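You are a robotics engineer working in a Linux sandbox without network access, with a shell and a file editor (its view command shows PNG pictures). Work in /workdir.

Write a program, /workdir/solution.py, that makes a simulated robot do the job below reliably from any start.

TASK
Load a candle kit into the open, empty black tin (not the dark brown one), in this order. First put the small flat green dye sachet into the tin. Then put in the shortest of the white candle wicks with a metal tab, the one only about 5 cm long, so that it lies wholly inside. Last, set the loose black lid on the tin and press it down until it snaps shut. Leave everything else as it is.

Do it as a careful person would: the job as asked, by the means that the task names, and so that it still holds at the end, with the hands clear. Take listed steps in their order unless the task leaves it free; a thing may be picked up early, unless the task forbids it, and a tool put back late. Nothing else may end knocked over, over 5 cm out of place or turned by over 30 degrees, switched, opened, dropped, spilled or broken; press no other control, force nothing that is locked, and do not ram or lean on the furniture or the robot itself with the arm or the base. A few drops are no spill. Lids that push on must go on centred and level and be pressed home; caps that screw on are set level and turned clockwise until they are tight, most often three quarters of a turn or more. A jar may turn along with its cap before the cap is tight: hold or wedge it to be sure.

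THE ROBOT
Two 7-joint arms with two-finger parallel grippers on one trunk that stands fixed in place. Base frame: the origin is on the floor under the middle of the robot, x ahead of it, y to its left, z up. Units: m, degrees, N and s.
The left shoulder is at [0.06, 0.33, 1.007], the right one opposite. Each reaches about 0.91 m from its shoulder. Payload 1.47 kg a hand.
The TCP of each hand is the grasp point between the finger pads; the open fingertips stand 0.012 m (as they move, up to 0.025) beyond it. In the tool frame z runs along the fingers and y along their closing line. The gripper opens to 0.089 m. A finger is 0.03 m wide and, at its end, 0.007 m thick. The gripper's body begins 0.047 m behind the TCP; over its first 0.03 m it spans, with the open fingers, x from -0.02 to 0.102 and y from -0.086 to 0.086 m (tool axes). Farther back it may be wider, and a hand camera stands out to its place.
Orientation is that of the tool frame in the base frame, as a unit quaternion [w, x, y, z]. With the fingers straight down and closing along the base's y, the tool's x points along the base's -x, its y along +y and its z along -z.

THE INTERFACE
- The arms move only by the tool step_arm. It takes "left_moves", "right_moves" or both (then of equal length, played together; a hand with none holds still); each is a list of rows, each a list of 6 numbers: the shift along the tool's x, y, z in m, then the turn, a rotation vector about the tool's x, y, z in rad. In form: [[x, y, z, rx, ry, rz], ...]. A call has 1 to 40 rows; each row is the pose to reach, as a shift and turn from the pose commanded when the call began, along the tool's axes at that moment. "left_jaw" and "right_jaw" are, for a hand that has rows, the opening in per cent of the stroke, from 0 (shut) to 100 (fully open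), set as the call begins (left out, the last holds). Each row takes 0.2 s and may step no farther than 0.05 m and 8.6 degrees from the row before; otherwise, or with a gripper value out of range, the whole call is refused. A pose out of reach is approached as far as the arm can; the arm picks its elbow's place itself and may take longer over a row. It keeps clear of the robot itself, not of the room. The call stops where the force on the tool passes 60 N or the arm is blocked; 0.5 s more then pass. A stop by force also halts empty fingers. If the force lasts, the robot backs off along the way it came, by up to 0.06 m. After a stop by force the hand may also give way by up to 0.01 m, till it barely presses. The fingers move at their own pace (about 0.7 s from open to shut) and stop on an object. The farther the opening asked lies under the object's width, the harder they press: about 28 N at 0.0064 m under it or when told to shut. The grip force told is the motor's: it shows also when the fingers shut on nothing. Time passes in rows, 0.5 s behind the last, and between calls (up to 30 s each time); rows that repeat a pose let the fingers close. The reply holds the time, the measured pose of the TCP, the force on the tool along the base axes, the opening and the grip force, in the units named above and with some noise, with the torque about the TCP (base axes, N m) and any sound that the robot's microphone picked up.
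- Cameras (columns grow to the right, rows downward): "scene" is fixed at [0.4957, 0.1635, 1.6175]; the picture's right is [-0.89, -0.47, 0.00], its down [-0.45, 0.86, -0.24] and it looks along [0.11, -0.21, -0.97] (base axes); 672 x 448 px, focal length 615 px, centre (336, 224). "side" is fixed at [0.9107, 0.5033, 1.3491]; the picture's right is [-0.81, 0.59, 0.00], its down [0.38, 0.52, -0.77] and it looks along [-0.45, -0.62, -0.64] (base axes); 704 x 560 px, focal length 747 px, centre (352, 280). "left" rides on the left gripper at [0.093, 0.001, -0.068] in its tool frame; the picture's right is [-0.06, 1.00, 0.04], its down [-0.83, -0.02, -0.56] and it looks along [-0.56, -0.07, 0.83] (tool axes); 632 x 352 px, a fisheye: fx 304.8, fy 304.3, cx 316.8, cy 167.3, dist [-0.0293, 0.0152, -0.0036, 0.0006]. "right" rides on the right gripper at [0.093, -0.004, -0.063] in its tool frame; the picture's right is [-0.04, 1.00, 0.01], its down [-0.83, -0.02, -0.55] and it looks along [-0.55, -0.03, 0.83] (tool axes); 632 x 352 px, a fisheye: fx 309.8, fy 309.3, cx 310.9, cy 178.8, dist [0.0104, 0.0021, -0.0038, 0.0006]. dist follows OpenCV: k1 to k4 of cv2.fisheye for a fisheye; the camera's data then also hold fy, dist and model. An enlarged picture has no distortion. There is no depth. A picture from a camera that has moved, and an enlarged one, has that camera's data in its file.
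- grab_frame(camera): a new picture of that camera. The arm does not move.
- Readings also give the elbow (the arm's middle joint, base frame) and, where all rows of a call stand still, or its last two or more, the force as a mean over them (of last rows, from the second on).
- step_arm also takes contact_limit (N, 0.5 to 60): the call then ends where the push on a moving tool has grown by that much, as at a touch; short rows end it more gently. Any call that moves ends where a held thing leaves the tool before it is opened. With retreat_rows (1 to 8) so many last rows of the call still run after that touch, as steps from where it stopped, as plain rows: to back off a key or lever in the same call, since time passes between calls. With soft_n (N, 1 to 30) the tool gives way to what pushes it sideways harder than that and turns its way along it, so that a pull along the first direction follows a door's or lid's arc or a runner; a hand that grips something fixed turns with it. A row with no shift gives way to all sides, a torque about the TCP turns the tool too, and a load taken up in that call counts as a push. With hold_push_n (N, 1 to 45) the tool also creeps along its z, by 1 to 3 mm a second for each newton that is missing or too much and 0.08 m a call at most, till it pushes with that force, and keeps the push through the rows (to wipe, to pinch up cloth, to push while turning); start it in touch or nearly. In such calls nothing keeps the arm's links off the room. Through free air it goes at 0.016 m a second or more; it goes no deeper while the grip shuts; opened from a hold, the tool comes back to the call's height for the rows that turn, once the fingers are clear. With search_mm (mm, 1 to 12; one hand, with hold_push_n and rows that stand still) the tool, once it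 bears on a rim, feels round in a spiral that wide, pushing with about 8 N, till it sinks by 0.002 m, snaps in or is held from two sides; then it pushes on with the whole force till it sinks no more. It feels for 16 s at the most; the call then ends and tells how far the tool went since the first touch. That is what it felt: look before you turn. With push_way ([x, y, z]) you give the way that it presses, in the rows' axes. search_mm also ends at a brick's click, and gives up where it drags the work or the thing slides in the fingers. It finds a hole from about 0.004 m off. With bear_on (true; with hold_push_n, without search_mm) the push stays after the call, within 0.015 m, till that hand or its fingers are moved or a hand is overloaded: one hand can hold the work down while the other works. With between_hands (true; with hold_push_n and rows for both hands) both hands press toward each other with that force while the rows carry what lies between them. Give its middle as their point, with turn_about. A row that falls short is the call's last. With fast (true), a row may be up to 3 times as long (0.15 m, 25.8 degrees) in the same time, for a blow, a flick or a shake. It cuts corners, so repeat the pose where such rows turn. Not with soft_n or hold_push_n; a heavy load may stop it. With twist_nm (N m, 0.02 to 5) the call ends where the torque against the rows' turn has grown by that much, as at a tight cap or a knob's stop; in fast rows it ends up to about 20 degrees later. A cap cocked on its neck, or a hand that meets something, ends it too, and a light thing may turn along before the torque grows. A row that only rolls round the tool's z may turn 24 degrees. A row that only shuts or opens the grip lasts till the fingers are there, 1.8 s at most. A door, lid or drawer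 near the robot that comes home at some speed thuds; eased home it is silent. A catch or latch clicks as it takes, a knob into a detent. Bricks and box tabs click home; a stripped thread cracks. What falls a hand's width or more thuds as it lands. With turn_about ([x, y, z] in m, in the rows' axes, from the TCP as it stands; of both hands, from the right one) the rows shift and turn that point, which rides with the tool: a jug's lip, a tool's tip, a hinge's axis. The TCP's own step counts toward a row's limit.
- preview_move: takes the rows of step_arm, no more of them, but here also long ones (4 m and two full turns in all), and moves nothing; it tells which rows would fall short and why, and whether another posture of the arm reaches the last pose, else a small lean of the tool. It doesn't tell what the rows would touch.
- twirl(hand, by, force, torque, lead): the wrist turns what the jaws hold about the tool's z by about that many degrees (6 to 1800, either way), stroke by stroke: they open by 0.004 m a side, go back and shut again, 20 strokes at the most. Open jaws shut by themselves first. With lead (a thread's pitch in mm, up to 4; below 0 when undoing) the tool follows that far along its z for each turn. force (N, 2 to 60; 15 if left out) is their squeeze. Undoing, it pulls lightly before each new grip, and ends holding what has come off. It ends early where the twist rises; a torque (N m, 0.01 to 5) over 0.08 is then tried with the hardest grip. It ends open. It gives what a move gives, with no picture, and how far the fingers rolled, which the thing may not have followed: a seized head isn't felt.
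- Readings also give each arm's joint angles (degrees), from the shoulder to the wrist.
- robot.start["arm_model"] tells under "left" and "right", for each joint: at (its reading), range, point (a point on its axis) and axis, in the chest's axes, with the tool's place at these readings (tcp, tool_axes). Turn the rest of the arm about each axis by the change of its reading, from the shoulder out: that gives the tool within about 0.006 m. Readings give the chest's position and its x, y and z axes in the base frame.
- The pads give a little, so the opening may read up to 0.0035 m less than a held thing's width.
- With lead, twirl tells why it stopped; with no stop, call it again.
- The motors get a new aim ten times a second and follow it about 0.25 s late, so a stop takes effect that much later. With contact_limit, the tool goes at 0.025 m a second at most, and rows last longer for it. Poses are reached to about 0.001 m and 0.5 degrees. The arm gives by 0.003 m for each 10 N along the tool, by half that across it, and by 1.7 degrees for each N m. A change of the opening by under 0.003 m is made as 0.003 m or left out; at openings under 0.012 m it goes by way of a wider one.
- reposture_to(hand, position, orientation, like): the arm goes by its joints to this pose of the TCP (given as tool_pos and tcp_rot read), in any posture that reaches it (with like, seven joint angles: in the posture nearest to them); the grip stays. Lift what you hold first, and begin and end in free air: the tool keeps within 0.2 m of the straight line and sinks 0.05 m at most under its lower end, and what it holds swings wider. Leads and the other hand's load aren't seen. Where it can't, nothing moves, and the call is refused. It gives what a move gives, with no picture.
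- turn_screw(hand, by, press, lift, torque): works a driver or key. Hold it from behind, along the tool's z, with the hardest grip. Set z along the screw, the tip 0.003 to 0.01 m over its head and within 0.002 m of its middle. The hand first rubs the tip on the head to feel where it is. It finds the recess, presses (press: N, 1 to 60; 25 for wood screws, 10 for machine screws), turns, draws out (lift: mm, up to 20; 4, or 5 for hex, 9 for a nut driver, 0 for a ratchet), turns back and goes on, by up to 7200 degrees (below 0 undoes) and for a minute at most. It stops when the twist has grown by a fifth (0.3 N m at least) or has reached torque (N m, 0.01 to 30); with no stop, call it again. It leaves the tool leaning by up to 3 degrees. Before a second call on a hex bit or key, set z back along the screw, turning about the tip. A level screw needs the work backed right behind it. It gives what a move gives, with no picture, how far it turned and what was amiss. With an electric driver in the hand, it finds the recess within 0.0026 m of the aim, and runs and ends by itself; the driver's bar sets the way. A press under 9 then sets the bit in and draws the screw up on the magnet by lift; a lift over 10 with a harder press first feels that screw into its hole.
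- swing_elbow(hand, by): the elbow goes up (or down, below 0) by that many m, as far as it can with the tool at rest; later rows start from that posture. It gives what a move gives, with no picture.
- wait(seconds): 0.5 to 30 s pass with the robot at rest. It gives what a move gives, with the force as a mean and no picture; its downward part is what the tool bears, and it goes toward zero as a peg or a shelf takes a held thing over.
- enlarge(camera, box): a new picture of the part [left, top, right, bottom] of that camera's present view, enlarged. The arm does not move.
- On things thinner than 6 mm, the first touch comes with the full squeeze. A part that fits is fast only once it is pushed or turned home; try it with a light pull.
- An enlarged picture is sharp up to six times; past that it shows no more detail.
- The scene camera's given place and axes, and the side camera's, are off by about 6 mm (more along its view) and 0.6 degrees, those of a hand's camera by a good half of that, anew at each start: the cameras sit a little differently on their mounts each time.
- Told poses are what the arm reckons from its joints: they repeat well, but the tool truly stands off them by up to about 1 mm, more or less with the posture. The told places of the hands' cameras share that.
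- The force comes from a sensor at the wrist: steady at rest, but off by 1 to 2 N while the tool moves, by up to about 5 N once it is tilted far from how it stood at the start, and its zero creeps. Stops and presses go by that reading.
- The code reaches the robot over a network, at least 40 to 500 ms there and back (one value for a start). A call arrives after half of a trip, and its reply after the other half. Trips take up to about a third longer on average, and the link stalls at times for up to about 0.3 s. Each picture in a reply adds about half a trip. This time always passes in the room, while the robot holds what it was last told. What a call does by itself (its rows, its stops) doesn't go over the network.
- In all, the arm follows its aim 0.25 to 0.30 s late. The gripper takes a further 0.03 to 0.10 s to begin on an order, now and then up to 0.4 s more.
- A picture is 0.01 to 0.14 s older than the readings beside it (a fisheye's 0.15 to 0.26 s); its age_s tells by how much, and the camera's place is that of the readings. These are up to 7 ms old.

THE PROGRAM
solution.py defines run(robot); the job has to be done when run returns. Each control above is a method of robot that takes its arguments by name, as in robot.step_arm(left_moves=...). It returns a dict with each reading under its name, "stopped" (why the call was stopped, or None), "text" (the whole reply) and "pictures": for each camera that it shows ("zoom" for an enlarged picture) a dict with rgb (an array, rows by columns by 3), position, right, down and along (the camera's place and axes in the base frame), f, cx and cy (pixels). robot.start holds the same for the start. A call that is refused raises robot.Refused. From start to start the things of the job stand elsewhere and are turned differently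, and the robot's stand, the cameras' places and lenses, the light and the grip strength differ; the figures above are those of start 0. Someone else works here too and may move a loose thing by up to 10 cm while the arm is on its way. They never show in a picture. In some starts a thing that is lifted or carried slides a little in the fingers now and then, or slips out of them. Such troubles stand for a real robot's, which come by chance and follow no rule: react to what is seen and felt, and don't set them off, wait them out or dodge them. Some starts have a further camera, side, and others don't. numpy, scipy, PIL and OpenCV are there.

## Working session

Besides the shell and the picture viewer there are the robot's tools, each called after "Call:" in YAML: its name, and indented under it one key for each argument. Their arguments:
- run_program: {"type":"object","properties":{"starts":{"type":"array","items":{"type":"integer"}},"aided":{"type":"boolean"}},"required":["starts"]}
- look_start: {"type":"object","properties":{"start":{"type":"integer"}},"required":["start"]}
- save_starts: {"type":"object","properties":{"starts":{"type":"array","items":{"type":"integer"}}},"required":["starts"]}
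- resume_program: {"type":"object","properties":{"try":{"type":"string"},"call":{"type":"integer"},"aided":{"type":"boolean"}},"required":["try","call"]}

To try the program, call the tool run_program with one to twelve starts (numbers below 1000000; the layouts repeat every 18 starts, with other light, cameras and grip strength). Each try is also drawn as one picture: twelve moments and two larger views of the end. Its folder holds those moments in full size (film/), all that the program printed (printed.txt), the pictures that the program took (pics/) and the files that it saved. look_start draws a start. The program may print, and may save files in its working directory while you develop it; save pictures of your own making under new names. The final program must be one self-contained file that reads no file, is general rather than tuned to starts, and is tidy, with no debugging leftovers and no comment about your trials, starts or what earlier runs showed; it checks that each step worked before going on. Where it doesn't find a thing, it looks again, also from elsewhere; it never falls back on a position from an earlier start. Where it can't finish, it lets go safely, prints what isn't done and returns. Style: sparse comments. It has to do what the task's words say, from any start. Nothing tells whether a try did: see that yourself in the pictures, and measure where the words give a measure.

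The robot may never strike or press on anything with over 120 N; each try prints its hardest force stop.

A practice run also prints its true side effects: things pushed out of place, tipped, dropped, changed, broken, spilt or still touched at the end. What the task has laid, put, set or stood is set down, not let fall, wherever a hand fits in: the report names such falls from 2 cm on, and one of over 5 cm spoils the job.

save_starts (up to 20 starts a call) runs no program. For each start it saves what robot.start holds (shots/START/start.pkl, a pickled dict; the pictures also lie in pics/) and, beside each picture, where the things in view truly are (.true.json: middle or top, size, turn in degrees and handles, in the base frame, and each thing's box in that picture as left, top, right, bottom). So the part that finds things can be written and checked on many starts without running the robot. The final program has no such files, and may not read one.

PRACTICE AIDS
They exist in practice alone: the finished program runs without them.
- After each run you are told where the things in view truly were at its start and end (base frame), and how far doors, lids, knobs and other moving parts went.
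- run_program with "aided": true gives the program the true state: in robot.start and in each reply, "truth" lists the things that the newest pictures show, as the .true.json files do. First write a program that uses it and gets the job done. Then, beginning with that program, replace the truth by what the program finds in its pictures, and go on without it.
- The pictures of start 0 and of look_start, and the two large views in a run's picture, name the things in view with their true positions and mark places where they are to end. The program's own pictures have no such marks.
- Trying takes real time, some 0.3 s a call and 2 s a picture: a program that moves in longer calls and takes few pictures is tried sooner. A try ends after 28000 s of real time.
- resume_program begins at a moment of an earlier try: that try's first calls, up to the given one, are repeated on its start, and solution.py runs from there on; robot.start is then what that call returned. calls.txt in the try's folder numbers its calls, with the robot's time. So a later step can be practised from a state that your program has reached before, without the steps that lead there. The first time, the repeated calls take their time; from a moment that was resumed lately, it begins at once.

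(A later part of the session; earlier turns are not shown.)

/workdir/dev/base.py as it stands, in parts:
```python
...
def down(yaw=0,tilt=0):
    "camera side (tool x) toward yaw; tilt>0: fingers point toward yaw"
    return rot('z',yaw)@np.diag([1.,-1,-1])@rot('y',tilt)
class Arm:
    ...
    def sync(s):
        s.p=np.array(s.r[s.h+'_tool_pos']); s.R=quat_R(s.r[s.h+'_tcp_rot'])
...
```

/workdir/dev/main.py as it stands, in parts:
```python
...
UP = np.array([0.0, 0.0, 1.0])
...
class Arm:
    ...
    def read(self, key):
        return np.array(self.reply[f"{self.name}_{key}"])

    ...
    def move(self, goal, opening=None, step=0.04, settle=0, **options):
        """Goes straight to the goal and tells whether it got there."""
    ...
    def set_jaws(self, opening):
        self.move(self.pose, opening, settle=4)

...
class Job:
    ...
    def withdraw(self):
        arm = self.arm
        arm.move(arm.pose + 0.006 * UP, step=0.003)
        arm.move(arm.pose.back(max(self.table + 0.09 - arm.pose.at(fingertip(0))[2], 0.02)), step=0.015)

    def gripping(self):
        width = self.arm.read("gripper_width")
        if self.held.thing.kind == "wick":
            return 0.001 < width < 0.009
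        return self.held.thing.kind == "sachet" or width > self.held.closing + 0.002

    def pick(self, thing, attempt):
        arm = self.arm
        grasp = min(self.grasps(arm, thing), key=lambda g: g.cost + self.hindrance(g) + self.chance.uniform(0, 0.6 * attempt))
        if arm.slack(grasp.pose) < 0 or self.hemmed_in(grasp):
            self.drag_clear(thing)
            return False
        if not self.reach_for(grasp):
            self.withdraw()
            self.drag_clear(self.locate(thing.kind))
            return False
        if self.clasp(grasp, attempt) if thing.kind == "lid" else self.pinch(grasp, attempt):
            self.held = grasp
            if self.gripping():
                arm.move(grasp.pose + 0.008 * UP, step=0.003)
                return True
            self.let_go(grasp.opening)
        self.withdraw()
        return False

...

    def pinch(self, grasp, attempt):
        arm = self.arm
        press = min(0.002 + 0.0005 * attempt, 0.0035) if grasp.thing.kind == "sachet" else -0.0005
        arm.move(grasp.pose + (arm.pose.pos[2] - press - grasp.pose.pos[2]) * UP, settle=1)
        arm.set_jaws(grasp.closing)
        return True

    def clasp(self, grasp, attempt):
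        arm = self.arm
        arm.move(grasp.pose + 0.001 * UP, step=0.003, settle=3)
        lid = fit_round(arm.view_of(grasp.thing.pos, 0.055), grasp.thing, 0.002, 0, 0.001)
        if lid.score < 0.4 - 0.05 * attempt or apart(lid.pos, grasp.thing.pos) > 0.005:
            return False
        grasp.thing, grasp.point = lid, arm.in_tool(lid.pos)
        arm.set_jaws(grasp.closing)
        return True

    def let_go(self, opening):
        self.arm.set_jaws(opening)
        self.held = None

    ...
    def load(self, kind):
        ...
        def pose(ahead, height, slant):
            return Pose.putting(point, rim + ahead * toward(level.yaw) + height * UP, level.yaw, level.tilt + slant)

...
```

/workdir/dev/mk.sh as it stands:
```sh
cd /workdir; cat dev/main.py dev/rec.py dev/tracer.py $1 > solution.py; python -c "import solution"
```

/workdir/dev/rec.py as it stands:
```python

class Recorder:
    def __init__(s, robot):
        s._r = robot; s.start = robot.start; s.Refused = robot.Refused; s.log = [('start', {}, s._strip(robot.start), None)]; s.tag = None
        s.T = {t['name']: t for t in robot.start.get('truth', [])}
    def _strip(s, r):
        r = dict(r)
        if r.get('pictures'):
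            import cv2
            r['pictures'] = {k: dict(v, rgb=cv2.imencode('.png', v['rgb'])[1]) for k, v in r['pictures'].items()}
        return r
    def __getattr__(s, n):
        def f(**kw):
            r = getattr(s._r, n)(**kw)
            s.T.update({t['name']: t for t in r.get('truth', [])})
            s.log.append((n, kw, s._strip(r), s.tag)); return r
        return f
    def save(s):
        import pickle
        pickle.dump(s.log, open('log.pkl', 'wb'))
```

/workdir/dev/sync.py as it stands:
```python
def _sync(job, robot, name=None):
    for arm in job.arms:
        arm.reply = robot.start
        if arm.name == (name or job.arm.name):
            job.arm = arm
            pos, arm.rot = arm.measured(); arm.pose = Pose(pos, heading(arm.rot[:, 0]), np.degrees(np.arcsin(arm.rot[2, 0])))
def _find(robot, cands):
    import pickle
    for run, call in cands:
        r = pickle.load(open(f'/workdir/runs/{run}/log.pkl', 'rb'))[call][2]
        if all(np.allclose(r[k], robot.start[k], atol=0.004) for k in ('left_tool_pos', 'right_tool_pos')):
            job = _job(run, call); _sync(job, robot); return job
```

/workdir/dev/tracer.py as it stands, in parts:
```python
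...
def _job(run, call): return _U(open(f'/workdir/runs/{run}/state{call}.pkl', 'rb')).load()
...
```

```bash
cd /workdir; python - <<'E'
for f in ('dev/sync.py','dev/x4.py'):
    s=open(f).read()
    s=s.replace('''        if all(np.allclose(r[k], robot.start[k], atol=0.004) for k in ('left_tool_pos', 'right_tool_pos')):
            job = _job(run, call); _sync(job, robot); return job''','''        if np.allclose(r['pictures']['zoom']['position'], robot.start['pictures']['zoom']['position'], atol=0.004) if 'zoom' in robot.start['pictures'] else any(np.allclose(r['pictures']['zoom']['position'], p['position'], atol=0.004) for p in robot.start['pictures'].values()):
            return _job(run, call)''')
    open(f,'w').write(s)
E
sh dev/mk.sh dev/x4.py
```

```text
(no output)
```

Call:
resume_program:
  try: "027_start74"
  call: 32

```text
start 74: the program ran to its end; ended at 446 s after 176 calls; force stops 0; side effects: none; picture: runs/030_start74/film.png
truly, at the start (base frame, m): green dye sachet middle [0.684, -0.02, 0.768], turned 29.0 degrees; black tin middle [0.665, -0.13, 0.785], turned 48.0 degrees; very short tabbed candle wick middle [0.622, 0.077, 0.77], turned 2.0 degrees; scale unit key middle [0.719, 0.274, 0.79], slid to -0.0 (shut 0.0, open 0.001); scale tare key middle [0.718, 0.294, 0.79], slid to -0.0 (shut 0.0, open 0.001); scale power key middle [0.718, 0.315, 0.79], slid to -0.0 (shut 0.0, open 0.001); white paper serviette middle [0.774, 0.137, 0.769], its own corners [[0.702, 0.166, 0.767], [0.71, 0.173, 0.767], [0.839, 0.179, 0.768], [0.83, 0.186, 0.768]], 53% lying open; dark blue rag middle [0.734, -0.289, 0.774], its own corners [[0.64, -0.231, 0.769], [0.687, -0.212, 0.771], [0.833, -0.29, 0.769], [0.806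, -0.243, 0.769]], 55% lying open
truly, at the end (base frame, m): green dye sachet middle [0.679, -0.016, 0.768], turned 28.0 degrees; black tin middle [0.665, -0.13, 0.785], turned 48.0 degrees; very short tabbed candle wick middle [0.622, 0.077, 0.77], turned 2.0 degrees; scale power key middle [0.718, 0.315, 0.79], slid to -0.0 (shut 0.0, open 0.001); scale tare key middle [0.718, 0.294, 0.79], slid to -0.0 (shut 0.0, open 0.001); scale unit key middle [0.719, 0.274, 0.79], slid to -0.0 (shut 0.0, open 0.001)
truly, parts that move: scale unit key slides from 0 (shut) to 1 (open) mm: -0 at the start, -0 to -0 on the way, -0 at the end; scale tare key slides from 0 (shut) to 1 (open) mm: -0 at the start, -0 to -0 on the way, -0 at the end; scale power key slides from 0 (shut) to 1 (open) mm: -0 at the start, -0 to -0 on the way, -0 at the end; thermometer power key slides from 0 (shut) to 1 (open) mm: -0 at the start, -0 to -0 on the way, -0 at the end; thermometer unit key slides from 0 (shut) to 1 (open) mm: -0 at the start, -0 to -0 on the way, -0 at the end
0.4 size 34.9x30.7 span 34.9 turn -31 w 14.4 [0.4, 0.7] 0.98
0.34 size 35.0x30.8 span 35.0 turn -32 w 12.0 [0.1, 0.2] 0.98
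0.28 size 35.0x30.9 span 35.0 turn -32 w 11.6 [1.7, 2.0] 0.98
0.4 size 35.0x30.9 span 35.0 turn -32 w 14.0 [0.7, 0.4] 0.98
0.34 size 35.1x30.9 span 35.1 turn -32 w 11.6 [0.3, 0.4] 0.98
0.28 size 35.0x30.9 span 35.0 turn -32 w 11.6 [7.1, 7.7] 0.98
0.4 size 35.0x30.9 span 35.0 turn -32 w 13.6 [0.1, 0.1] 0.98
0.34 size 34.9x30.8 span 34.9 turn -32 w 12.4 [0.4, 0.6] 0.98
0.28 size 35.0x30.8 span 35.0 turn -32 w 12.0 [3.7, 3.9] 0.98
calls 177 picks 9 lineups 0 presses 0 tucks 0 drags 0
```

```bash
cd /workdir; python - <<'E'
s=open('dev/main.py').read()
def rep(a,b):
    global s
    assert s.count(a)==1,(s.count(a),a)
    s=s.replace(a,b)
old=s[s.index('    def pinch(self, grasp, attempt):'):s.index('    def clasp(self, grasp, attempt):')]
new='''    def pinch(self, grasp, attempt):
        """Shuts the fingers along the table, and tells whether they stayed down. The sachet arches up between them."""
        arm, height = self.arm, self.arm.pose.pos[2]
        press = min(0.002 + 0.0005 * attempt, 0.0035) if grasp.thing.kind == "sachet" else -0.0005
        arm.move(grasp.pose + (height - press - grasp.pose.pos[2]) * UP, settle=1)
        arm.set_jaws(grasp.closing)
        if arm.read("grip_force") < 2:
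            arm.set_jaws(grasp.closing - 0.004)
        return arm.read("tool_pos")[2] < height + 0.0028 + 0.0005 * attempt

'''
rep(old,new)
rep('''        if self.clasp(grasp, attempt) if thing.kind == "lid" else self.pinch(grasp, attempt):
            self.held = grasp
            if self.gripping():
                arm.move(grasp.pose + 0.008 * UP, step=0.003)
                return True
            self.let_go(grasp.opening)
        self.withdraw()
''','''        self.held, close = grasp, self.clasp if thing.kind == "lid" else self.pinch
        if close(grasp, attempt) and self.gripping():
            arm.move(grasp.pose + 0.008 * UP, step=0.003)
            return True
        self.let_go(grasp.opening)
        self.withdraw()
''')
open('dev/main.py','w').write(s)
E
sh dev/mk.sh; python - <<'E'
import sys,glob,re,pickle; import numpy as np
for run in sorted(glob.glob('/workdir/runs/02[57]_*')):
    tr=open(f'{run}/trace.txt').read(); L=pickle.load(open(f'{run}/log.pkl','rb'))
    for m in re.finditer(r'^ *(\d+) +pinch  <G <\[([^\]]*)\] y(-?\d+) t(\d+)> o(1\d|2\d)[^>]*> (\d)',tr,re.M):
        c=int(m[1]); n='left' if 'left_moves' in L[c+1][1] else 'right'
        print(run[-2:],m[4],m[5],[round(1000*(L[k][2][n+'_tool_pos'][2]-L[c][2][n+'_tool_pos'][2]),1) for k in (c+1,c+2)],L[c+2][2][n+'_gripper_width'],end=' | ')
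E
```

```text
62 0 24 [0.0, 0.1] 0.0057 | 63 0 24 [0.1, 0.1] 0.0054 | 64 0 24 [0.0, 0.2] 0.0051 | 65 0 16 [0.0, 0.4] 0.0024 | 66 0 24 [0.0, 0.2] 0.0053 | 68 0 24 [-0.1, -0.1] 0.0055 | 69 0 24 [0.0, 0.0] 0.0056 | 70 0 24 [0.0, 0.0] 0.0056 | 71 0 24 [0.2, 0.7] 0.0052 | 72 0 24 [0.3, 0.4] 0.0051 | 72 0 24 [0.1, 1.7] 0.0024 | 73 0 24 [0.0, 0.0] 0.0052 | 74 0 24 [0.4, 0.4] 0.0056 | 75 0 24 [-0.1, -0.2] 0.0053 | 76 0 24 [0.0, 0.0] 0.0053 | 77 0 24 [0.2, 0.2] 0.005 | 78 0 24 [0.1, 0.1] 0.0049 | 79 0 24 [0.0, 0.3] 0.0052 | 84 0 24 [0.2, 0.3] 0.0056 | 
```

Call:
run_program:
  starts: [80,81,82,83,86,87,88,89,90,103,121]

```text
start 80: the program ran to its end; ended at 273 s after 139 calls; force stops 0; side effects: none; picture: runs/031_start80/film.png
truly, at the start (base frame, m): green dye sachet middle [0.672, 0.149, 0.767], turned -96.0 degrees; black tin middle [0.617, -0.015, 0.784], turned -75.0 degrees; very short tabbed candle wick middle [0.579, 0.259, 0.769], turned 115.0 degrees; scale unit key middle [0.629, 0.389, 0.789], slid to -0.0 (shut 0.0, open 0.001); scale tare key middle [0.623, 0.409, 0.789], slid to -0.0 (shut 0.0, open 0.001); scale power key middle [0.617, 0.429, 0.789], slid to -0.0 (shut 0.0, open 0.001); white paper serviette middle [0.704, 0.299, 0.768], its own corners [[0.628, 0.317, 0.766], [0.635, 0.326, 0.767], [0.763, 0.351, 0.767], [0.753, 0.355, 0.767]], 53% lying open
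truly, at the end (base frame, m): green dye sachet middle [0.616, -0.012, 0.771], turned -121.0 degrees; black tin middle [0.616, -0.013, 0.784], turned -74.0 degrees; very short tabbed candle wick middle [0.617, -0.012, 0.774], turned 142.0 degrees; scale power key middle [0.617, 0.429, 0.789], slid to -0.0 (shut 0.0, open 0.001); scale tare key middle [0.623, 0.409, 0.789], slid to -0.0 (shut 0.0, open 0.001); scale unit key middle [0.629, 0.389, 0.789], slid to -0.0 (shut 0.0, open 0.001); white kitchen scale middle [0.689, 0.469, 0.784], turned -73.0 degrees; white paper serviette middle [0.704, 0.299, 0.768], its own corners [[0.628, 0.317, 0.766], [0.635, 0.326, 0.767], [0.763, 0.351, 0.767], [0.753, 0.355, 0.767]], 53% lying open
truly, parts that move: scale unit key slides from 0 (shut) to 1 (open) mm: -0 at the start, -0 to -0 on the way, -0 at the end; scale tare key slides from 0 (shut) to 1 (open) mm: -0 at the start, -0 to -0 on the way, -0 at the end; scale power key slides from 0 (shut) to 1 (open) mm: -0 at the start, -0 to -0 on the way, -0 at the end; thermometer power key slides from 0 (shut) to 1 (open) mm: -0 at the start, -0 to -0 on the way, -0 at the end; thermometer unit key slides from 0 (shut) to 1 (open) mm: -0 at the start, -0 to -0 on the way, -0 at the end; lighter button slides from 0 (shut) to 4 (open) mm: -0 at the start, -0 to -0 on the way, -0 at the end
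The sachet and the wick are in the tin, and its lid has snapped shut.
calls 140 picks 3 lineups 1 presses 1 tucks 0 drags 0

start 81: the program ran to its end; ended at 218 s after 116 calls; force stops 0; side effects: none; picture: runs/031_start81/film.png
truly, at the start (base frame, m): green dye sachet middle [0.647, 0.055, 0.793], turned -79.0 degrees; black tin middle [0.63, -0.085, 0.811], turned 33.0 degrees; very short tabbed candle wick middle [0.666, -0.182, 0.795], turned 2.0 degrees; dark blue rag middle [0.647, -0.303, 0.799], its own corners [[0.551, -0.239, 0.794], [0.601, -0.222, 0.796], [0.748, -0.308, 0.794], [0.722, -0.259, 0.794]], 55% lying open
truly, at the end (base frame, m): green dye sachet middle [0.627, -0.087, 0.797], turned -65.0 degrees; black tin middle [0.628, -0.087, 0.811], turned 35.0 degrees; very short tabbed candle wick middle [0.633, -0.088, 0.8], turned 20.0 degrees; scale unit key middle [0.655, 0.323, 0.815], slid to -0.0 (shut 0.0, open 0.001); dark blue rag middle [0.647, -0.303, 0.799], its own corners [[0.551, -0.239, 0.794], [0.601, -0.222, 0.796], [0.748, -0.308, 0.794], [0.722, -0.259, 0.794]], 55% lying open; scale tare key middle [0.67, 0.34, 0.815], slid to -0.0 (shut 0.0, open 0.001); scale power key middle [0.684, 0.356, 0.815], slid to -0.0 (shut 0.0, open 0.001)
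truly, parts that move: scale unit key slides from 0 (shut) to 1 (open) mm: -0 at the start, -0 to -0 on the way, -0 at the end; scale tare key slides from 0 (shut) to 1 (open) mm: -0 at the start, -0 to -0 on the way, -0 at the end; scale power key slides from 0 (shut) to 1 (open) mm: -0 at the start, -0 to -0 on the way, -0 at the end; thermometer unit key slides from 0 (shut) to 1 (open) mm: -0 at the start, -0 to -0 on the way, -0 at the end; thermometer power key slides from 0 (shut) to 1 (open) mm: -0 at the start, -0 to -0 on the way, -0 at the end; lighter button slides from 0 (shut) to 4 (open) mm: -0 at the start, -0 to -0 on the way, -0 at the end
The sachet and the wick are in the tin, and its lid has snapped shut.
calls 117 picks 3 lineups 1 presses 1 tucks 0 drags 0

start 82: the program ran to its end; ended at 265 s after 140 calls; force stops 0; side effects: none; picture: runs/031_start82/film.png
truly, at the start (base frame, m): green dye sachet middle [0.58, -0.04, 0.714], turned -138.0 degrees; black tin middle [0.628, -0.125, 0.73], turned -145.0 degrees; very short tabbed candle wick middle [0.597, 0.098, 0.716], turned -73.0 degrees; scale power key middle [0.652, 0.262, 0.734], slid to -0.0 (shut 0.0, open 0.001); scale tare key middle [0.663, 0.246, 0.734], slid to -0.0 (shut 0.0, open 0.001); scale unit key middle [0.673, 0.23, 0.734], slid to -0.0 (shut 0.0, open 0.001); white kitchen scale middle [0.707, 0.315, 0.73], turned -57.0 degrees; white paper serviette middle [0.717, 0.139, 0.715], its own corners [[0.65, 0.166, 0.714], [0.657, 0.173, 0.714], [0.777, 0.179, 0.714], [0.768, 0.184, 0.714]], 53% lying open; wick sticker middle [0.807, 0.117, 0.714], turned -135.0 degrees; wooden craft stick middle [0.871, 0.077, 0.772], turned -145.0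 degrees; wooden craft stick middle [0.878, 0.048, 0.77], turned 142.0 degrees; wooden craft stick middle [0.851, 0.001, 0.769], turned -134.0 degrees; purple wax bowl middle [0.879, 0.029, 0.741], turned -22.0 degrees; crumpled tissue middle [0.702, 0.55, 0.725]; wooden craft stick middle [0.899, -0.002, 0.772], turned -138.0 degrees; speckled purple bowl middle [0.96, 0.165, 0.741], turned -92.0 degrees
truly, at the end (base frame, m): green dye sachet middle [0.621, -0.121, 0.718], turned -126.0 degrees; black tin middle [0.624, -0.125, 0.73], turned -144.0 degrees; very short tabbed candle wick middle [0.626, -0.118, 0.721], turned -18.0 degrees; scale power key middle [0.652, 0.262, 0.734], slid to -0.0 (shut 0.0, open 0.001); scale tare key middle [0.663, 0.246, 0.734], slid to -0.0 (shut 0.0, open 0.001); scale unit key middle [0.673, 0.23, 0.734], slid to -0.0 (shut 0.0, open 0.001); white kitchen scale middle [0.707, 0.315, 0.73], turned -57.0 degrees; crumpled tissue middle [0.702, 0.55, 0.725]
truly, parts that move: scale power key slides from 0 (shut) to 1 (open) mm: -0 at the start, -0 to -0 on the way, -0 at the end; scale tare key slides from 0 (shut) to 1 (open) mm: -0 at the start, -0 to -0 on the way, -0 at the end; scale unit key slides from 0 (shut) to 1 (open) mm: -0 at the start, -0 to -0 on the way, -0 at the end; thermometer power key slides from 0 (shut) to 1 (open) mm: -0 at the start, -0 to -0 on the way, -0 at the end; thermometer unit key slides from 0 (shut) to 1 (open) mm: -0 at the start, -0 to -0 on the way, -0 at the end
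The sachet and the wick are in the tin, and its lid has snapped shut.
calls 141 picks 3 lineups 1 presses 1 tucks 0 drags 0

start 83: the program ran to its end; ended at 283 s after 136 calls; force stops 0; side effects: none; picture: runs/031_start83/film.png
truly, at the start (base frame, m): green dye sachet middle [0.748, 0.15, 0.773], turned -125.0 degrees; black tin middle [0.653, -0.04, 0.791], turned -110.0 degrees; very short tabbed candle wick middle [0.624, 0.236, 0.775], turned -85.0 degrees; scale unit key middle [0.577, 0.334, 0.795], slid to -0.0 (shut 0.0, open 0.001); scale tare key middle [0.574, 0.355, 0.795], slid to -0.0 (shut 0.0, open 0.001); scale power key middle [0.57, 0.376, 0.795], slid to -0.0 (shut 0.0, open 0.001)
truly, at the end (base frame, m): green dye sachet middle [0.649, -0.04, 0.777], turned -124.0 degrees; black tin middle [0.649, -0.04, 0.791], turned -113.0 degrees; very short tabbed candle wick middle [0.647, -0.048, 0.78], turned -33.0 degrees; scale power key middle [0.57, 0.376, 0.795], slid to -0.0 (shut 0.0, open 0.001); scale tare key middle [0.574, 0.355, 0.795], slid to -0.0 (shut 0.0, open 0.001); scale unit key middle [0.577, 0.334, 0.795], slid to -0.0 (shut 0.0, open 0.001); white kitchen scale middle [0.648, 0.406, 0.79], turned -80.0 degrees
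truly, parts that move: scale unit key slides from 0 (shut) to 1 (open) mm: -0 at the start, -0 to -0 on the way, -0 at the end; scale tare key slides from 0 (shut) to 1 (open) mm: -0 at the start, -0 to -0 on the way, -0 at the end; scale power key slides from 0 (shut) to 1 (open) mm: -0 at the start, -0 to -0 on the way, -0 at the end; thermometer power key slides from 0 (shut) to 1 (open) mm: -0 at the start, -0 to -0 on the way, -0 at the end; thermometer unit key slides from 0 (shut) to 1 (open) mm: -0 at the start, -0 to -0 on the way, -0 at the end; lighter button slides from 0 (shut) to 4 (open) mm: -0 at the start, -0 to -0 on the way, -0 at the end
The sachet and the wick are in the tin, and its lid has snapped shut.
calls 137 picks 3 lineups 1 presses 1 tucks 0 drags 0

start 86: the program ran to its end; ended at 247 s after 130 calls; force stops 0; side effects: none; picture: runs/031_start86/film.png
truly, at the start (base frame, m): green dye sachet middle [0.579, 0.173, 0.796], turned 142.0 degrees; black tin middle [0.56, -0.106, 0.814], turned -73.0 degrees; very short tabbed candle wick middle [0.573, 0.087, 0.799], turned -75.0 degrees; dark blue rag middle [0.665, -0.227, 0.802], its own corners [[0.563, -0.172, 0.798], [0.612, -0.15, 0.799], [0.768, -0.222, 0.797], [0.737, -0.175, 0.798]], 55% lying open
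truly, at the end (base frame, m): green dye sachet middle [0.561, -0.107, 0.8], turned 115.0 degrees; black tin middle [0.561, -0.107, 0.814], turned -70.0 degrees; very short tabbed candle wick middle [0.56, -0.105, 0.804], turned -158.0 degrees; scale unit key middle [0.58, 0.429, 0.819], slid to -0.0 (shut 0.0, open 0.001); scale tare key middle [0.594, 0.445, 0.819], slid to -0.0 (shut 0.0, open 0.001); scale power key middle [0.608, 0.461, 0.819], slid to -0.0 (shut 0.0, open 0.001); black tin lid middle [0.561, -0.107, 0.829], turned 7.0 degrees; dark blue rag middle [0.665, -0.227, 0.802], its own corners [[0.563, -0.172, 0.798], [0.612, -0.15, 0.799], [0.768, -0.222, 0.797], [0.737, -0.175, 0.798]], 55% lying open; white kitchen scale middle [0.682, 0.417, 0.814], turned -132.0 degrees
truly, parts that move: scale unit key slides from 0 (shut) to 1 (open) mm: -0 at the start, -0 to -0 on the way, -0 at the end; scale tare key slides from 0 (shut) to 1 (open) mm: -0 at the start, -0 to -0 on the way, -0 at the end; scale power key slides from 0 (shut) to 1 (open) mm: -0 at the start, -0 to -0 on the way, -0 at the end; thermometer power key slides from 0 (shut) to 1 (open) mm: -0 at the start, -0 to -0 on the way, -0 at the end; thermometer unit key slides from 0 (shut) to 1 (open) mm: -0 at the start, -0 to -0 on the way, -0 at the end; lighter button slides from 0 (shut) to 4 (open) mm: -0 at the start, -0 to -0 on the way, -0 at the end
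The sachet and the wick are in the tin, and its lid has snapped shut.
calls 131 picks 3 lineups 1 presses 1 tucks 0 drags 0

start 87: the program ran to its end; ended at 214 s after 109 calls; force stops 0; side effects: none; picture: runs/031_start87/film.png
truly, at the start (base frame, m): green dye sachet middle [0.672, 0.014, 0.772], turned -169.0 degrees; black tin middle [0.635, -0.168, 0.79], turned 13.0 degrees; very short tabbed candle wick middle [0.544, -0.155, 0.775], turned -14.0 degrees; dark blue rag middle [0.636, -0.305, 0.778], its own corners [[0.544, -0.239, 0.774], [0.594, -0.223, 0.775], [0.737, -0.313, 0.774], [0.712, -0.263, 0.774]], 55% lying open; black tin lid middle [0.748, -0.181, 0.777], turned -100.0 degrees; crumpled tissue middle [0.72, 0.577, 0.784]
truly, at the end (base frame, m): green dye sachet middle [0.632, -0.174, 0.776], turned -164.0 degrees; black tin middle [0.632, -0.169, 0.79], turned 11.0 degrees; very short tabbed candle wick middle [0.637, -0.172, 0.779], turned 8.0 degrees; dark blue rag middle [0.636, -0.305, 0.778], its own corners [[0.544, -0.239, 0.774], [0.594, -0.223, 0.775], [0.737, -0.313, 0.774], [0.712, -0.263, 0.774]], 55% lying open; black tin lid middle [0.632, -0.169, 0.805], turned -100.0 degrees; scale power key middle [0.659, 0.26, 0.794], slid to -0.0 (shut 0.0, open 0.001); scale tare key middle [0.658, 0.239, 0.794], slid to -0.0 (shut 0.0, open 0.001); scale unit key middle [0.658, 0.218, 0.794], slid to -0.0 (shut 0.0, open 0.001)
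truly, parts that move: scale power key slides from 0 (shut) to 1 (open) mm: -0 at the start, -0 to -0 on the way, -0 at the end; scale tare key slides from 0 (shut) to 1 (open) mm: -0 at the start, -0 to -0 on the way, -0 at the end; scale unit key slides from 0 (shut) to 1 (open) mm: -0 at the start, -0 to -0 on the way, -0 at the end; lighter button slides from 0 (shut) to 4 (open) mm: -0 at the start, -0 to -0 on the way, -0 at the end; thermometer power key slides from 0 (shut) to 1 (open) mm: -0 at the start, -0 to -0 on the way, -0 at the end; thermometer unit key slides from 0 (shut) to 1 (open) mm: -0 at the start, -0 to -0 on the way, -0 at the end
The sachet and the wick are in the tin, and its lid has snapped shut.
calls 110 picks 3 lineups 1 presses 1 tucks 0 drags 0

start 88: the program ran to its end; ended at 373 s after 171 calls; force stops 0; side effects: none; picture: runs/031_start88/film.png
truly, at the start (base frame, m): green dye sachet middle [0.611, 0.194, 0.796], turned 82.0 degrees; black tin middle [0.507, 0.011, 0.814], turned 101.0 degrees; very short tabbed candle wick middle [0.674, 0.134, 0.799], turned 64.0 degrees; scale unit key middle [0.521, 0.409, 0.819], slid to -0.0 (shut 0.0, open 0.001); scale tare key middle [0.524, 0.43, 0.819], slid to -0.0 (shut 0.0, open 0.001); scale power key middle [0.527, 0.451, 0.819], slid to -0.0 (shut 0.0, open 0.001); white paper serviette middle [0.659, 0.279, 0.797], its own corners [[0.582, 0.3, 0.796], [0.589, 0.308, 0.796], [0.72, 0.332, 0.797], [0.71, 0.337, 0.796]], 53% lying open; white kitchen scale middle [0.612, 0.456, 0.814], turned -98.0 degrees; dark blue rag middle [0.675, -0.162, 0.803], its own corners [[0.57, -0.114, 0.798], [0.617, -0.089, 0.799], [0.776, -0.15, 0.798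], [0.742, -0.106, 0.798]], 55% lying open; wick sticker middle [0.751, 0.269, 0.796], turned -84.0 degrees
truly, at the end (base frame, m): green dye sachet middle [0.509, 0.015, 0.801], turned 54.0 degrees; black tin middle [0.507, 0.013, 0.814], turned 101.0 degrees; very short tabbed candle wick middle [0.505, 0.011, 0.804], turned -25.0 degrees; scale unit key middle [0.521, 0.409, 0.819], slid to -0.0 (shut 0.0, open 0.001); scale tare key middle [0.524, 0.43, 0.819], slid to -0.0 (shut 0.0, open 0.001); scale power key middle [0.527, 0.451, 0.819], slid to -0.0 (shut 0.0, open 0.001); white kitchen scale middle [0.612, 0.456, 0.814], turned -98.0 degrees; white paper serviette middle [0.659, 0.279, 0.797], its own corners [[0.582, 0.3, 0.796], [0.589, 0.308, 0.796], [0.72, 0.332, 0.797], [0.71, 0.337, 0.796]], 53% lying open
truly, parts that move: scale unit key slides from 0 (shut) to 1 (open) mm: -0 at the start, -0 to -0 on the way, -0 at the end; scale tare key slides from 0 (shut) to 1 (open) mm: -0 at the start, -0 to -0 on the way, -0 at the end; scale power key slides from 0 (shut) to 1 (open) mm: -0 at the start, -0 to -0 on the way, -0 at the end; thermometer power key slides from 0 (shut) to 1 (open) mm: -0 at the start, -0 to -0 on the way, -0 at the end; thermometer unit key slides from 0 (shut) to 1 (open) mm: -0 at the start, -0 to -0 on the way, -0 at the end; lighter button slides from 0 (shut) to 4 (open) mm: -0 at the start, -0 to -0 on the way, -0 at the end
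The sachet and the wick are in the tin, and its lid has snapped shut.
calls 172 picks 4 lineups 2 presses 1 tucks 0 drags 0

start 89: the program ran to its end; ended at 282 s after 140 calls; force stops 0; side effects: none; picture: runs/031_start89/film.png
truly, at the start (base frame, m): green dye sachet middle [0.629, -0.162, 0.694], turned 25.0 degrees; black tin middle [0.696, -0.072, 0.71], turned 160.0 degrees; very short tabbed candle wick middle [0.624, 0.052, 0.696], turned -119.0 degrees; dark blue rag middle [0.67, -0.287, 0.699], its own corners [[0.585, -0.231, 0.695], [0.629, -0.215, 0.696], [0.759, -0.29, 0.695], [0.736, -0.246, 0.695]], 55% lying open; black tin lid middle [0.77, -0.175, 0.698], turned -129.0 degrees; waxy gold tin middle [0.816, -0.31, 0.712], turned -121.0 degrees; probe sheath middle [0.85, -0.239, 0.699], turned 89.0 degrees; scale unit key middle [0.637, 0.239, 0.714], slid to -0.0 (shut 0.0, open 0.001); scale tare key middle [0.638, 0.258, 0.714], slid to -0.0 (shut 0.0, open 0.001); scale power key middle [0.639, 0.277, 0.714], slid to -0.0 (shut 0.0, open 0.001); probe thermometer middle [0.851, -0.182, 0.699], turned 85.0 degrees; gold tin lid middle [0.923, -0.258, 0.73], turned -94.0 degrees; white paper serviette middle [0.715, 0.101, 0.695], its own corners [[0.65, 0.129, 0.693], [0.658, 0.136, 0.693], [0.775, 0.139, 0.694], [0.767, 0.144, 0.694]], 53% lying open; copper tin lid middle [0.89, -0.198, 0.7], turned -94.0 degrees; wooden craft stick middle [0.845, -0.038, 0.748], turned -136.0 degrees; shut gold tin middle [0.923, -0.258, 0.713], turned -94.0 degrees
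truly, at the end (base frame, m): green dye sachet middle [0.693, -0.077, 0.697], turned 66.0 degrees; black tin middle [0.696, -0.071, 0.71], turned 162.0 degrees; very short tabbed candle wick middle [0.697, -0.068, 0.7], turned 148.0 degrees; dark blue rag middle [0.67, -0.287, 0.699], its own corners [[0.585, -0.231, 0.695], [0.629, -0.215, 0.696], [0.759, -0.29, 0.695], [0.736, -0.246, 0.695]], 55% lying open; scale power key middle [0.639, 0.277, 0.714], slid to -0.0 (shut 0.0, open 0.001); scale tare key middle [0.638, 0.258, 0.714], slid to -0.0 (shut 0.0, open 0.001); scale unit key middle [0.637, 0.239, 0.714], slid to -0.0 (shut 0.0, open 0.001)
truly, parts that move: scale unit key slides from 0 (shut) to 1 (open) mm: -0 at the start, -0 to -0 on the way, -0 at the end; scale tare key slides from 0 (shut) to 1 (open) mm: -0 at the start, -0 to -0 on the way, -0 at the end; scale power key slides from 0 (shut) to 1 (open) mm: -0 at the start, -0 to -0 on the way, -0 at the end; lighter button slides from 0 (shut) to 4 (open) mm: -0 at the start, -0 to -0 on the way, -0 at the end; thermometer power key slides from 0 (shut) to 1 (open) mm: -0 at the start, -0 to -0 on the way, -0 at the end; thermometer unit key slides from 0 (shut) to 1 (open) mm: -0 at the start, -0 to -0 on the way, -0 at the end
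The sachet and the wick are in the tin, and its lid has snapped shut.
calls 141 picks 3 lineups 1 presses 1 tucks 0 drags 0

start 90: the program ran to its end; ended at 248 s after 121 calls; force stops 0; side effects: none; picture: runs/031_start90/film.png
truly, at the start (base frame, m): green dye sachet middle [0.754, 0.102, 0.721], turned -76.0 degrees; black tin middle [0.584, 0.111, 0.738], turned -15.0 degrees; very short tabbed candle wick middle [0.631, -0.064, 0.724], turned 131.0 degrees; dark blue rag middle [0.699, -0.179, 0.727], its own corners [[0.607, -0.13, 0.723], [0.651, -0.11, 0.724], [0.792, -0.174, 0.723], [0.764, -0.132, 0.723]], 55% lying open; scale unit key middle [0.638, 0.307, 0.742], slid to -0.0 (shut 0.0, open 0.001); scale tare key middle [0.637, 0.327, 0.742], slid to -0.0 (shut 0.0, open 0.001); scale power key middle [0.637, 0.346, 0.742], slid to -0.0 (shut 0.0, open 0.001); black tin lid middle [0.79, -0.058, 0.726], turned -145.0 degrees
truly, at the end (base frame, m): green dye sachet middle [0.583, 0.11, 0.725], turned -115.0 degrees; black tin middle [0.586, 0.109, 0.738], turned -16.0 degrees; very short tabbed candle wick middle [0.586, 0.112, 0.728], turned 153.0 degrees; scale power key middle [0.637, 0.346, 0.742], slid to -0.0 (shut 0.0, open 0.001); scale tare key middle [0.637, 0.327, 0.742], slid to -0.0 (shut 0.0, open 0.001); scale unit key middle [0.638, 0.307, 0.742], slid to -0.0 (shut 0.0, open 0.001)
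truly, parts that move: scale unit key slides from 0 (shut) to 1 (open) mm: -0 at the start, -0 to -0 on the way, -0 at the end; scale tare key slides from 0 (shut) to 1 (open) mm: -0 at the start, -0 to -0 on the way, -0 at the end; scale power key slides from 0 (shut) to 1 (open) mm: -0 at the start, -0 to -0 on the way, -0 at the end; lighter button slides from 0 (shut) to 4 (open) mm: -0 at the start, -0 to -0 on the way, -0 at the end; thermometer power key slides from 0 (shut) to 1 (open) mm: -0 at the start, -0 to -0 on the way, -0 at the end; thermometer unit key slides from 0 (shut) to 1 (open) mm: -0 at the start, -0 to -0 on the way, -0 at the end
The sachet and the wick are in the tin, and its lid has snapped shut.
calls 122 picks 3 lineups 1 presses 0 tucks 0 drags 0

start 103: the program ran to its end; ended at 257 s after 114 calls; force stops 0; side effects: none; picture: runs/031_start103/film.png
truly, at the start (base frame, m): green dye sachet middle [0.694, -0.347, 0.789], turned -18.0 degrees; black tin middle [0.622, -0.574, 0.807], turned 151.0 degrees; very short tabbed candle wick middle [0.461, -0.406, 0.791], turned -97.0 degrees; white paper serviette middle [0.599, -0.367, 0.79], its own corners [[0.525, -0.339, 0.788], [0.533, -0.331, 0.789], [0.665, -0.322, 0.789], [0.655, -0.316, 0.789]], 53% lying open; wooden craft stick middle [0.75, -0.516, 0.849], turned -133.0 degrees; scale tare key middle [0.514, -0.155, 0.811], slid to -0.0 (shut 0.0, open 0.001); scale unit key middle [0.502, -0.173, 0.811], slid to -0.0 (shut 0.0, open 0.001); scale power key middle [0.526, -0.138, 0.811], slid to -0.0 (shut 0.0, open 0.001); wick sticker middle [0.692, -0.385, 0.788], turned -122.0 degrees; black tin lid middle [0.656, -0.679, 0.794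], turned -62.0 degrees; wooden craft stick middle [0.77, -0.433, 0.852], turned -144.0 degrees; wooden craft stick middle [0.778, -0.465, 0.851], turned 143.0 degrees; crumpled tissue middle [0.574, 0.084, 0.801]; purple wax bowl middle [0.78, -0.485, 0.819], turned -21.0 degrees
truly, at the end (base frame, m): green dye sachet middle [0.617, -0.571, 0.793], turned -23.0 degrees; black tin middle [0.616, -0.571, 0.807], turned 151.0 degrees; very short tabbed candle wick middle [0.618, -0.57, 0.796], turned -24.0 degrees; wax crumb middle [0.526, -0.536, 0.788], turned 23.0 degrees; white paper serviette middle [0.599, -0.367, 0.79], its own corners [[0.525, -0.339, 0.788], [0.533, -0.331, 0.789], [0.665, -0.322, 0.789], [0.655, -0.316, 0.789]], 53% lying open; wax crumb middle [0.601, -0.452, 0.789], turned 66.0 degrees; scale unit key middle [0.502, -0.173, 0.811], slid to -0.0 (shut 0.0, open 0.001); black tin lid middle [0.616, -0.571, 0.822], turned -90.0 degrees; scale tare key middle [0.514, -0.155, 0.811], slid to -0.0 (shut 0.0, open 0.001); scale power key middle [0.526, -0.138, 0.811], slid to -0.0 (shut 0.0, open 0.001); white kitchen scale middle [0.603, -0.171, 0.806], turned -125.0 degrees; wick sticker middle [0.692, -0.385, 0.788], turned -122.0 degrees; sponge middle [0.641, 0.485, 0.805]; teaspoon middle [0.564, 0.618, 0.796], turned -67.0 degrees
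truly, parts that move: scale tare key slides from 0 (shut) to 1 (open) mm: -0 at the start, -0 to -0 on the way, -0 at the end; scale unit key slides from 0 (shut) to 1 (open) mm: -0 at the start, -0 to -0 on the way, -0 at the end; scale power key slides from 0 (shut) to 1 (open) mm: -0 at the start, -0 to -0 on the way, -0 at the end; thermometer power key slides from 0 (shut) to 1 (open) mm: -0 at the start, -0 to -0 on the way, -0 at the end; lighter button slides from 0 (shut) to 4 (open) mm: -0 at the start, -0 to -0 on the way, -0 at the end; thermometer unit key slides from 0 (shut) to 1 (open) mm: -0 at the start, -0 to -0 on the way, -0 at the end
The sachet and the wick are in the tin, and its lid has snapped shut.
calls 115 picks 3 lineups 1 presses 1 tucks 0 drags 0

start 121: the program ran to its end; ended at 217 s after 117 calls; force stops 0; side effects: none; picture: runs/031_start121/film.png
truly, at the start (base frame, m): green dye sachet middle [0.694, -0.347, 0.789], turned -18.0 degrees; black tin middle [0.622, -0.574, 0.807], turned 151.0 degrees; very short tabbed candle wick middle [0.461, -0.406, 0.791], turned -97.0 degrees; scale power key middle [0.526, -0.138, 0.811], slid to -0.0 (shut 0.0, open 0.001); scale tare key middle [0.514, -0.155, 0.811], slid to -0.0 (shut 0.0, open 0.001); scale unit key middle [0.502, -0.173, 0.811], slid to -0.0 (shut 0.0, open 0.001); white paper serviette middle [0.599, -0.367, 0.79], its own corners [[0.525, -0.339, 0.788], [0.533, -0.331, 0.789], [0.665, -0.322, 0.789], [0.655, -0.316, 0.789]], 53% lying open; crumpled tissue middle [0.574, 0.084, 0.801]; white kitchen scale middle [0.603, -0.171, 0.806], turned -125.0 degrees; wooden craft stick middle [0.75, -0.516, 0.849], turned -133.0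 degrees; wick sticker middle [0.692, -0.385, 0.788], turned -122.0 degrees
truly, at the end (base frame, m): green dye sachet middle [0.618, -0.571, 0.793], turned -24.0 degrees; black tin middle [0.618, -0.573, 0.807], turned 150.0 degrees; very short tabbed candle wick middle [0.62, -0.576, 0.796], turned -27.0 degrees; wax crumb middle [0.526, -0.536, 0.788], turned 23.0 degrees; white paper serviette middle [0.599, -0.367, 0.79], its own corners [[0.525, -0.339, 0.788], [0.533, -0.331, 0.789], [0.665, -0.322, 0.789], [0.655, -0.316, 0.789]], 53% lying open; wax crumb middle [0.601, -0.452, 0.789], turned 66.0 degrees; scale unit key middle [0.502, -0.173, 0.811], slid to -0.0 (shut 0.0, open 0.001); scale tare key middle [0.514, -0.155, 0.811], slid to -0.0 (shut 0.0, open 0.001); black tin lid middle [0.618, -0.573, 0.822], turned -89.0 degrees; scale power key middle [0.526, -0.138, 0.811], slid to -0.0 (shut 0.0, open 0.001); sponge middle [0.641, 0.485, 0.805]; teaspoon middle [0.564, 0.618, 0.796], turned -67.0 degrees; white kitchen scale middle [0.603, -0.171, 0.806], turned -125.0 degrees
truly, parts that move: scale power key slides from 0 (shut) to 1 (open) mm: -0 at the start, -0 to -0 on the way, -0 at the end; scale tare key slides from 0 (shut) to 1 (open) mm: -0 at the start, -0 to -0 on the way, -0 at the end; scale unit key slides from 0 (shut) to 1 (open) mm: -0 at the start, -0 to -0 on the way, -0 at the end; lighter button slides from 0 (shut) to 4 (open) mm: -0 at the start, -0 to -0 on the way, -0 at the end; thermometer power key slides from 0 (shut) to 1 (open) mm: -0 at the start, -0 to -0 on the way, -0 at the end; thermometer unit key slides from 0 (shut) to 1 (open) mm: -0 at the start, -0 to -0 on the way, -0 at the end
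The sachet and the wick are in the tin, and its lid has snapped shut.
calls 118 picks 3 lineups 1 presses 1 tucks 0 drags 0
```

```bash
cd /workdir; awk '/pick  <lid/{f=1} f' runs/031_start88/trace.txt | cut -c1-165 | head -62; grep -B3 -A5 snap runs/031_start90/trace.txt | cut -c1-150
```

```text
108 pick  <lid [ 0.7497 -0.018   0.7957] d72.1 s0.95 y0> 0
108  reach_for  <G <[ 0.751  -0.018   0.8187] y0 t28> o86 c0.0>
109   . l <[ 0.7041 -0.018   0.907 ] y0 t28> e[0.3 0.1 0.1] F[-0.3 -0.3 -0.2] w86.1/0.1  
110   . l <[ 0.751  -0.018   0.8277] y0 t28> e[0.6 0.3 0.3] F[-0.5 -0.6  0.1] w86.1/0.0  
111   . l <[ 0.751  -0.018   0.8047] y0 t28> e[ 0.5 -0.1  9.6] F[-0.7 -0.4  0.5] w86.1/0.4  STOP ): the force on the tool changed by as muc
111   set_table  0.795393052245457
111  =reach_for  -> True
111  clasp  <G <[ 0.751  -0.018   0.8185] y0 t28> o86 c0.0> 0
112   . l <[ 0.751  -0.018   0.8195] y0 t28> e[-0.7  0.4  0.2] F[-0.6 -0.8  0.1] w86.1/0.1  
113   =fit  <lid [ 0.7497 -0.018   0.7954] d72.1 s0.95 y0> 0.002 0 0.001 -> <lid [ 0.7495 -0.0185  0.7954] d72.5 s0.94 y0>
114   . l <[ 0.751  -0.018   0.8195] y0 t28> e[-0.7  0.4  0.3] F[-0.5 -0.8  0.3] w72.3/19.7  
114  =clasp  -> True
115  . l <[ 0.751  -0.018   0.8265] y0 t28> e[-0.1  0.9 -0.2] F[-0.6 -0.5 -0.3] w72.3/19.7  
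115 =pick  -> True
115 place_lid 
115  line_up_lid 
116   . l <[ 0.751  -0.018   0.8655] y0 t28> e[-0.2  0.6  0.1] F[-0.4 -0.4 -0.4] w71.5/19.2  
117   . l <[0.5379 0.0874 0.8655] y-110 t28> e[-0.4 -0.   0.9] F[ 0.1 -0.1 -0.3] w60.8/0.0  STOP ): the held thing left the tool; the comma
117 put_back 
117 lid_on_tin 
118  . l <[0.5375 0.0874 0.9257] y-110 t28> e[-0.2  0.4 -0.3] F[ 0.2  0.6 -0.7] w88.8/0.0  
119  . l <[0.4699 0.0382 0.9257] y-35 t28> e[ 0.1 -0.5  0.3] F[-0.5 -0.1 -0.1] w88.8/0.0  
120  =fit  <lid [0.509  0.013  0.8272] d62.0 s0.77 y0> -> <lid [0.5094 0.0132 0.8272] d66.2 s0.59 y0>
120  =fit  <lid [0.524  0.079  0.8272] d56.0 s0.71 y0> -> <lid [0.5256 0.0825 0.8272] d62.4 s0.76 y0>
120  locate  tin
120   inspect  <tin [0.5097 0.0133 0.7954] d68.1 s0.59 y0>
121    . l <[0.4699 0.0382 0.9257] y-35 t28> e[ 0.2 -0.5  0.2] F[-0.6 -0.1 -0.1] w88.8/0.1  
122    =fit  <tin [0.5095 0.0135 0.7954] d65.0 s0.75 y0> -> <tin [0.5095 0.0131 0.7954] d68.1 s0.61 y0>
122    =fit  <tin [0.52   0.0765 0.7954] d50.0 s0.40 y0> -> <tin [0.5262 0.0848 0.7954] d64.4 s0.69 y0>
122   =inspect  -> <tin [0.5095 0.0131 0.7954] d68.1 s0.61 y0>
122  =locate  -> <tin [0.5095 0.0131 0.7954] d68.1 s0.61 y0>
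122 =lid_on_tin  -> False
122 locate  lid
122  inspect  <lid [ 0.7497 -0.018   0.7954] d72.1 s0.95 y0>
123   . l <[0.7067 0.0008 0.9257] y-27 t28> e[-0.3  0.3 -0.8] F[-0.7 -0.4 -0.3] w88.8/0.0  
125   . l <[0.6531 0.0279 0.9257] y-27 t28> e[ 0.5  0.2 -0.6] F[-0.5 -0.2 -0.2] w88.8/0.1  
127  . l <[0.5818 0.0642 1.0062] y-27 t28> e[-0.  -0.2  0.3] F[-0.4 -0.5 -0.5] w88.8/0.1  
129  inspect  <lid [0.5215 0.0905 0.7954] d68.0 s0.85 y0>
130   . l <[0.4787 0.1098 0.9257] y-27 t28> e[0.1 0.1 0.1] F[-0.7 -0.4 -0.3] w88.8/0.1  
131   =fit  <lid [0.5275 0.0925 0.7954] d68.0 s0.98 y0> -> <lid [0.5282 0.0931 0.7954] d72.2 s0.93 y0>
131   confirm  <lid [0.5282 0.0931 0.7954] d72.2 s0.93 y0>
132    . l <[0.5019 0.1864 0.9257] y-27 t28> e[0.5 0.3 0.4] F[-1.  -0.4 -0.1] w88.8/0.1  
133    =fit  <lid [0.5282 0.0931 0.7954] d72.2 s0.93 y0> -> <lid [0.5283 0.0931 0.7954] d72.5 s0.95 y0>
133   =confirm  -> True
133  =inspect  -> <lid [0.5282 0.0931 0.7954] d72.2 s0.93 y0>
133 =locate  -> <lid [0.5282 0.0931 0.7954] d72.2 s0.93 y0>
133 pick  <lid [0.5282 0.0931 0.7954] d72.2 s0.93 y0> 1
133  reach_for  <G <[0.5292 0.0939 0.8184] y36 t28> o86 c0.3>
134   . l <[0.4913 0.0663 0.9067] y36 t28> e[0.2 0.1 0.2] F[-0.3 -0.1 -0.1] w86.1/0.0  
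135   . l <[0.5292 0.0939 0.8274] y36 t28> e[ 0.3 -0.1 -0.5] F[-0.2 -0.3 -0.1] w86.1/0.0  
136   . l <[0.5292 0.0939 0.8044] y36 t28> e[ 0.4 -0.4  9.6] F[ 0.1 -0.6  0.7] w86.1/0.1  STOP ): the force on the tool changed by as muc
136   set_table  0.795086727113573
136  =reach_for  -> True
136  clasp  <G <[0.5292 0.0939 0.8181] y36 t28> o86 c0.3> 1
137   . l <[0.5292 0.0939 0.8191] y36 t28> e[-0.4  0.7 -0.3] F[-0.1 -0.2  0. ] w86.1/0.0  
138   =fit  <lid [0.5282 0.0931 0.7951] d72.2 s0.93 y0> 0.002 0 0.001 -> <lid [0.5281 0.0929 0.7951] d72.6 s0.92 y0>
139   . l <[0.5292 0.0939 0.8191] y36 t28> e[-0.3  0.7 -0.2] F[-0.3 -0.5  0. ] w72.3/21.4  
139  =clasp  -> True
140  . l <[0.5292 0.0939 0.8261] y36 t28> e[-0.3  1.   0.2] F[-0.4 -0.6 -0.2] w72.3/21.0  
140 =pick  -> True
140 place_lid 
140  line_up_lid 
112   . r <[0.587  0.0978 0.7803] y100 t40> e[ 0.1  0.2 -0.2] F[-0.2  0.2  0.2] w65.6/24.2  
113   . r <[0.5855 0.107  0.7803] y100 t40> e[-0.2  0.3 -0.4] F[ 0.1 -0.2  0.1] w65.6/24.2  
114   . r <[0.5841 0.1152 0.775 ] y100 t28> e[ 0.4  0.2 -0.1] F[ 0.2 -0.2  0.2] w65.6/24.3  
115   . r <[0.5842 0.1147 0.765 ] y100 t28> e[-0.2  0.3  7. ] F[-0.1  0.  -0.3] w65.6/24.1 snap STOP d): the force on the tool changed by as mu
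115  =seat_lid  -> True
116  . r <[0.584 0.115 0.773] y100 t28> e[-0.5  0.5  0.4] F[0.  0.1 0. ] w65.6/24.2  
117  . r <[0.5856 0.11   0.773 ] y100 t28> e[ 0.4 -0.1 -0.2] F[-0.2 -0.1  0. ] w65.6/24.6  
118  . r <[0.5856 0.11   0.773 ] y100 t28> e[0.3 0.1 0. ] F[-0.1  0.1  0.3] w78.4/0.0  
119  . r <[0.5856 0.11   0.793 ] y100 t28> e[-0.3  0.4  0.7] F[-0.1  0.  -0.1] w78.7/0.1  
```

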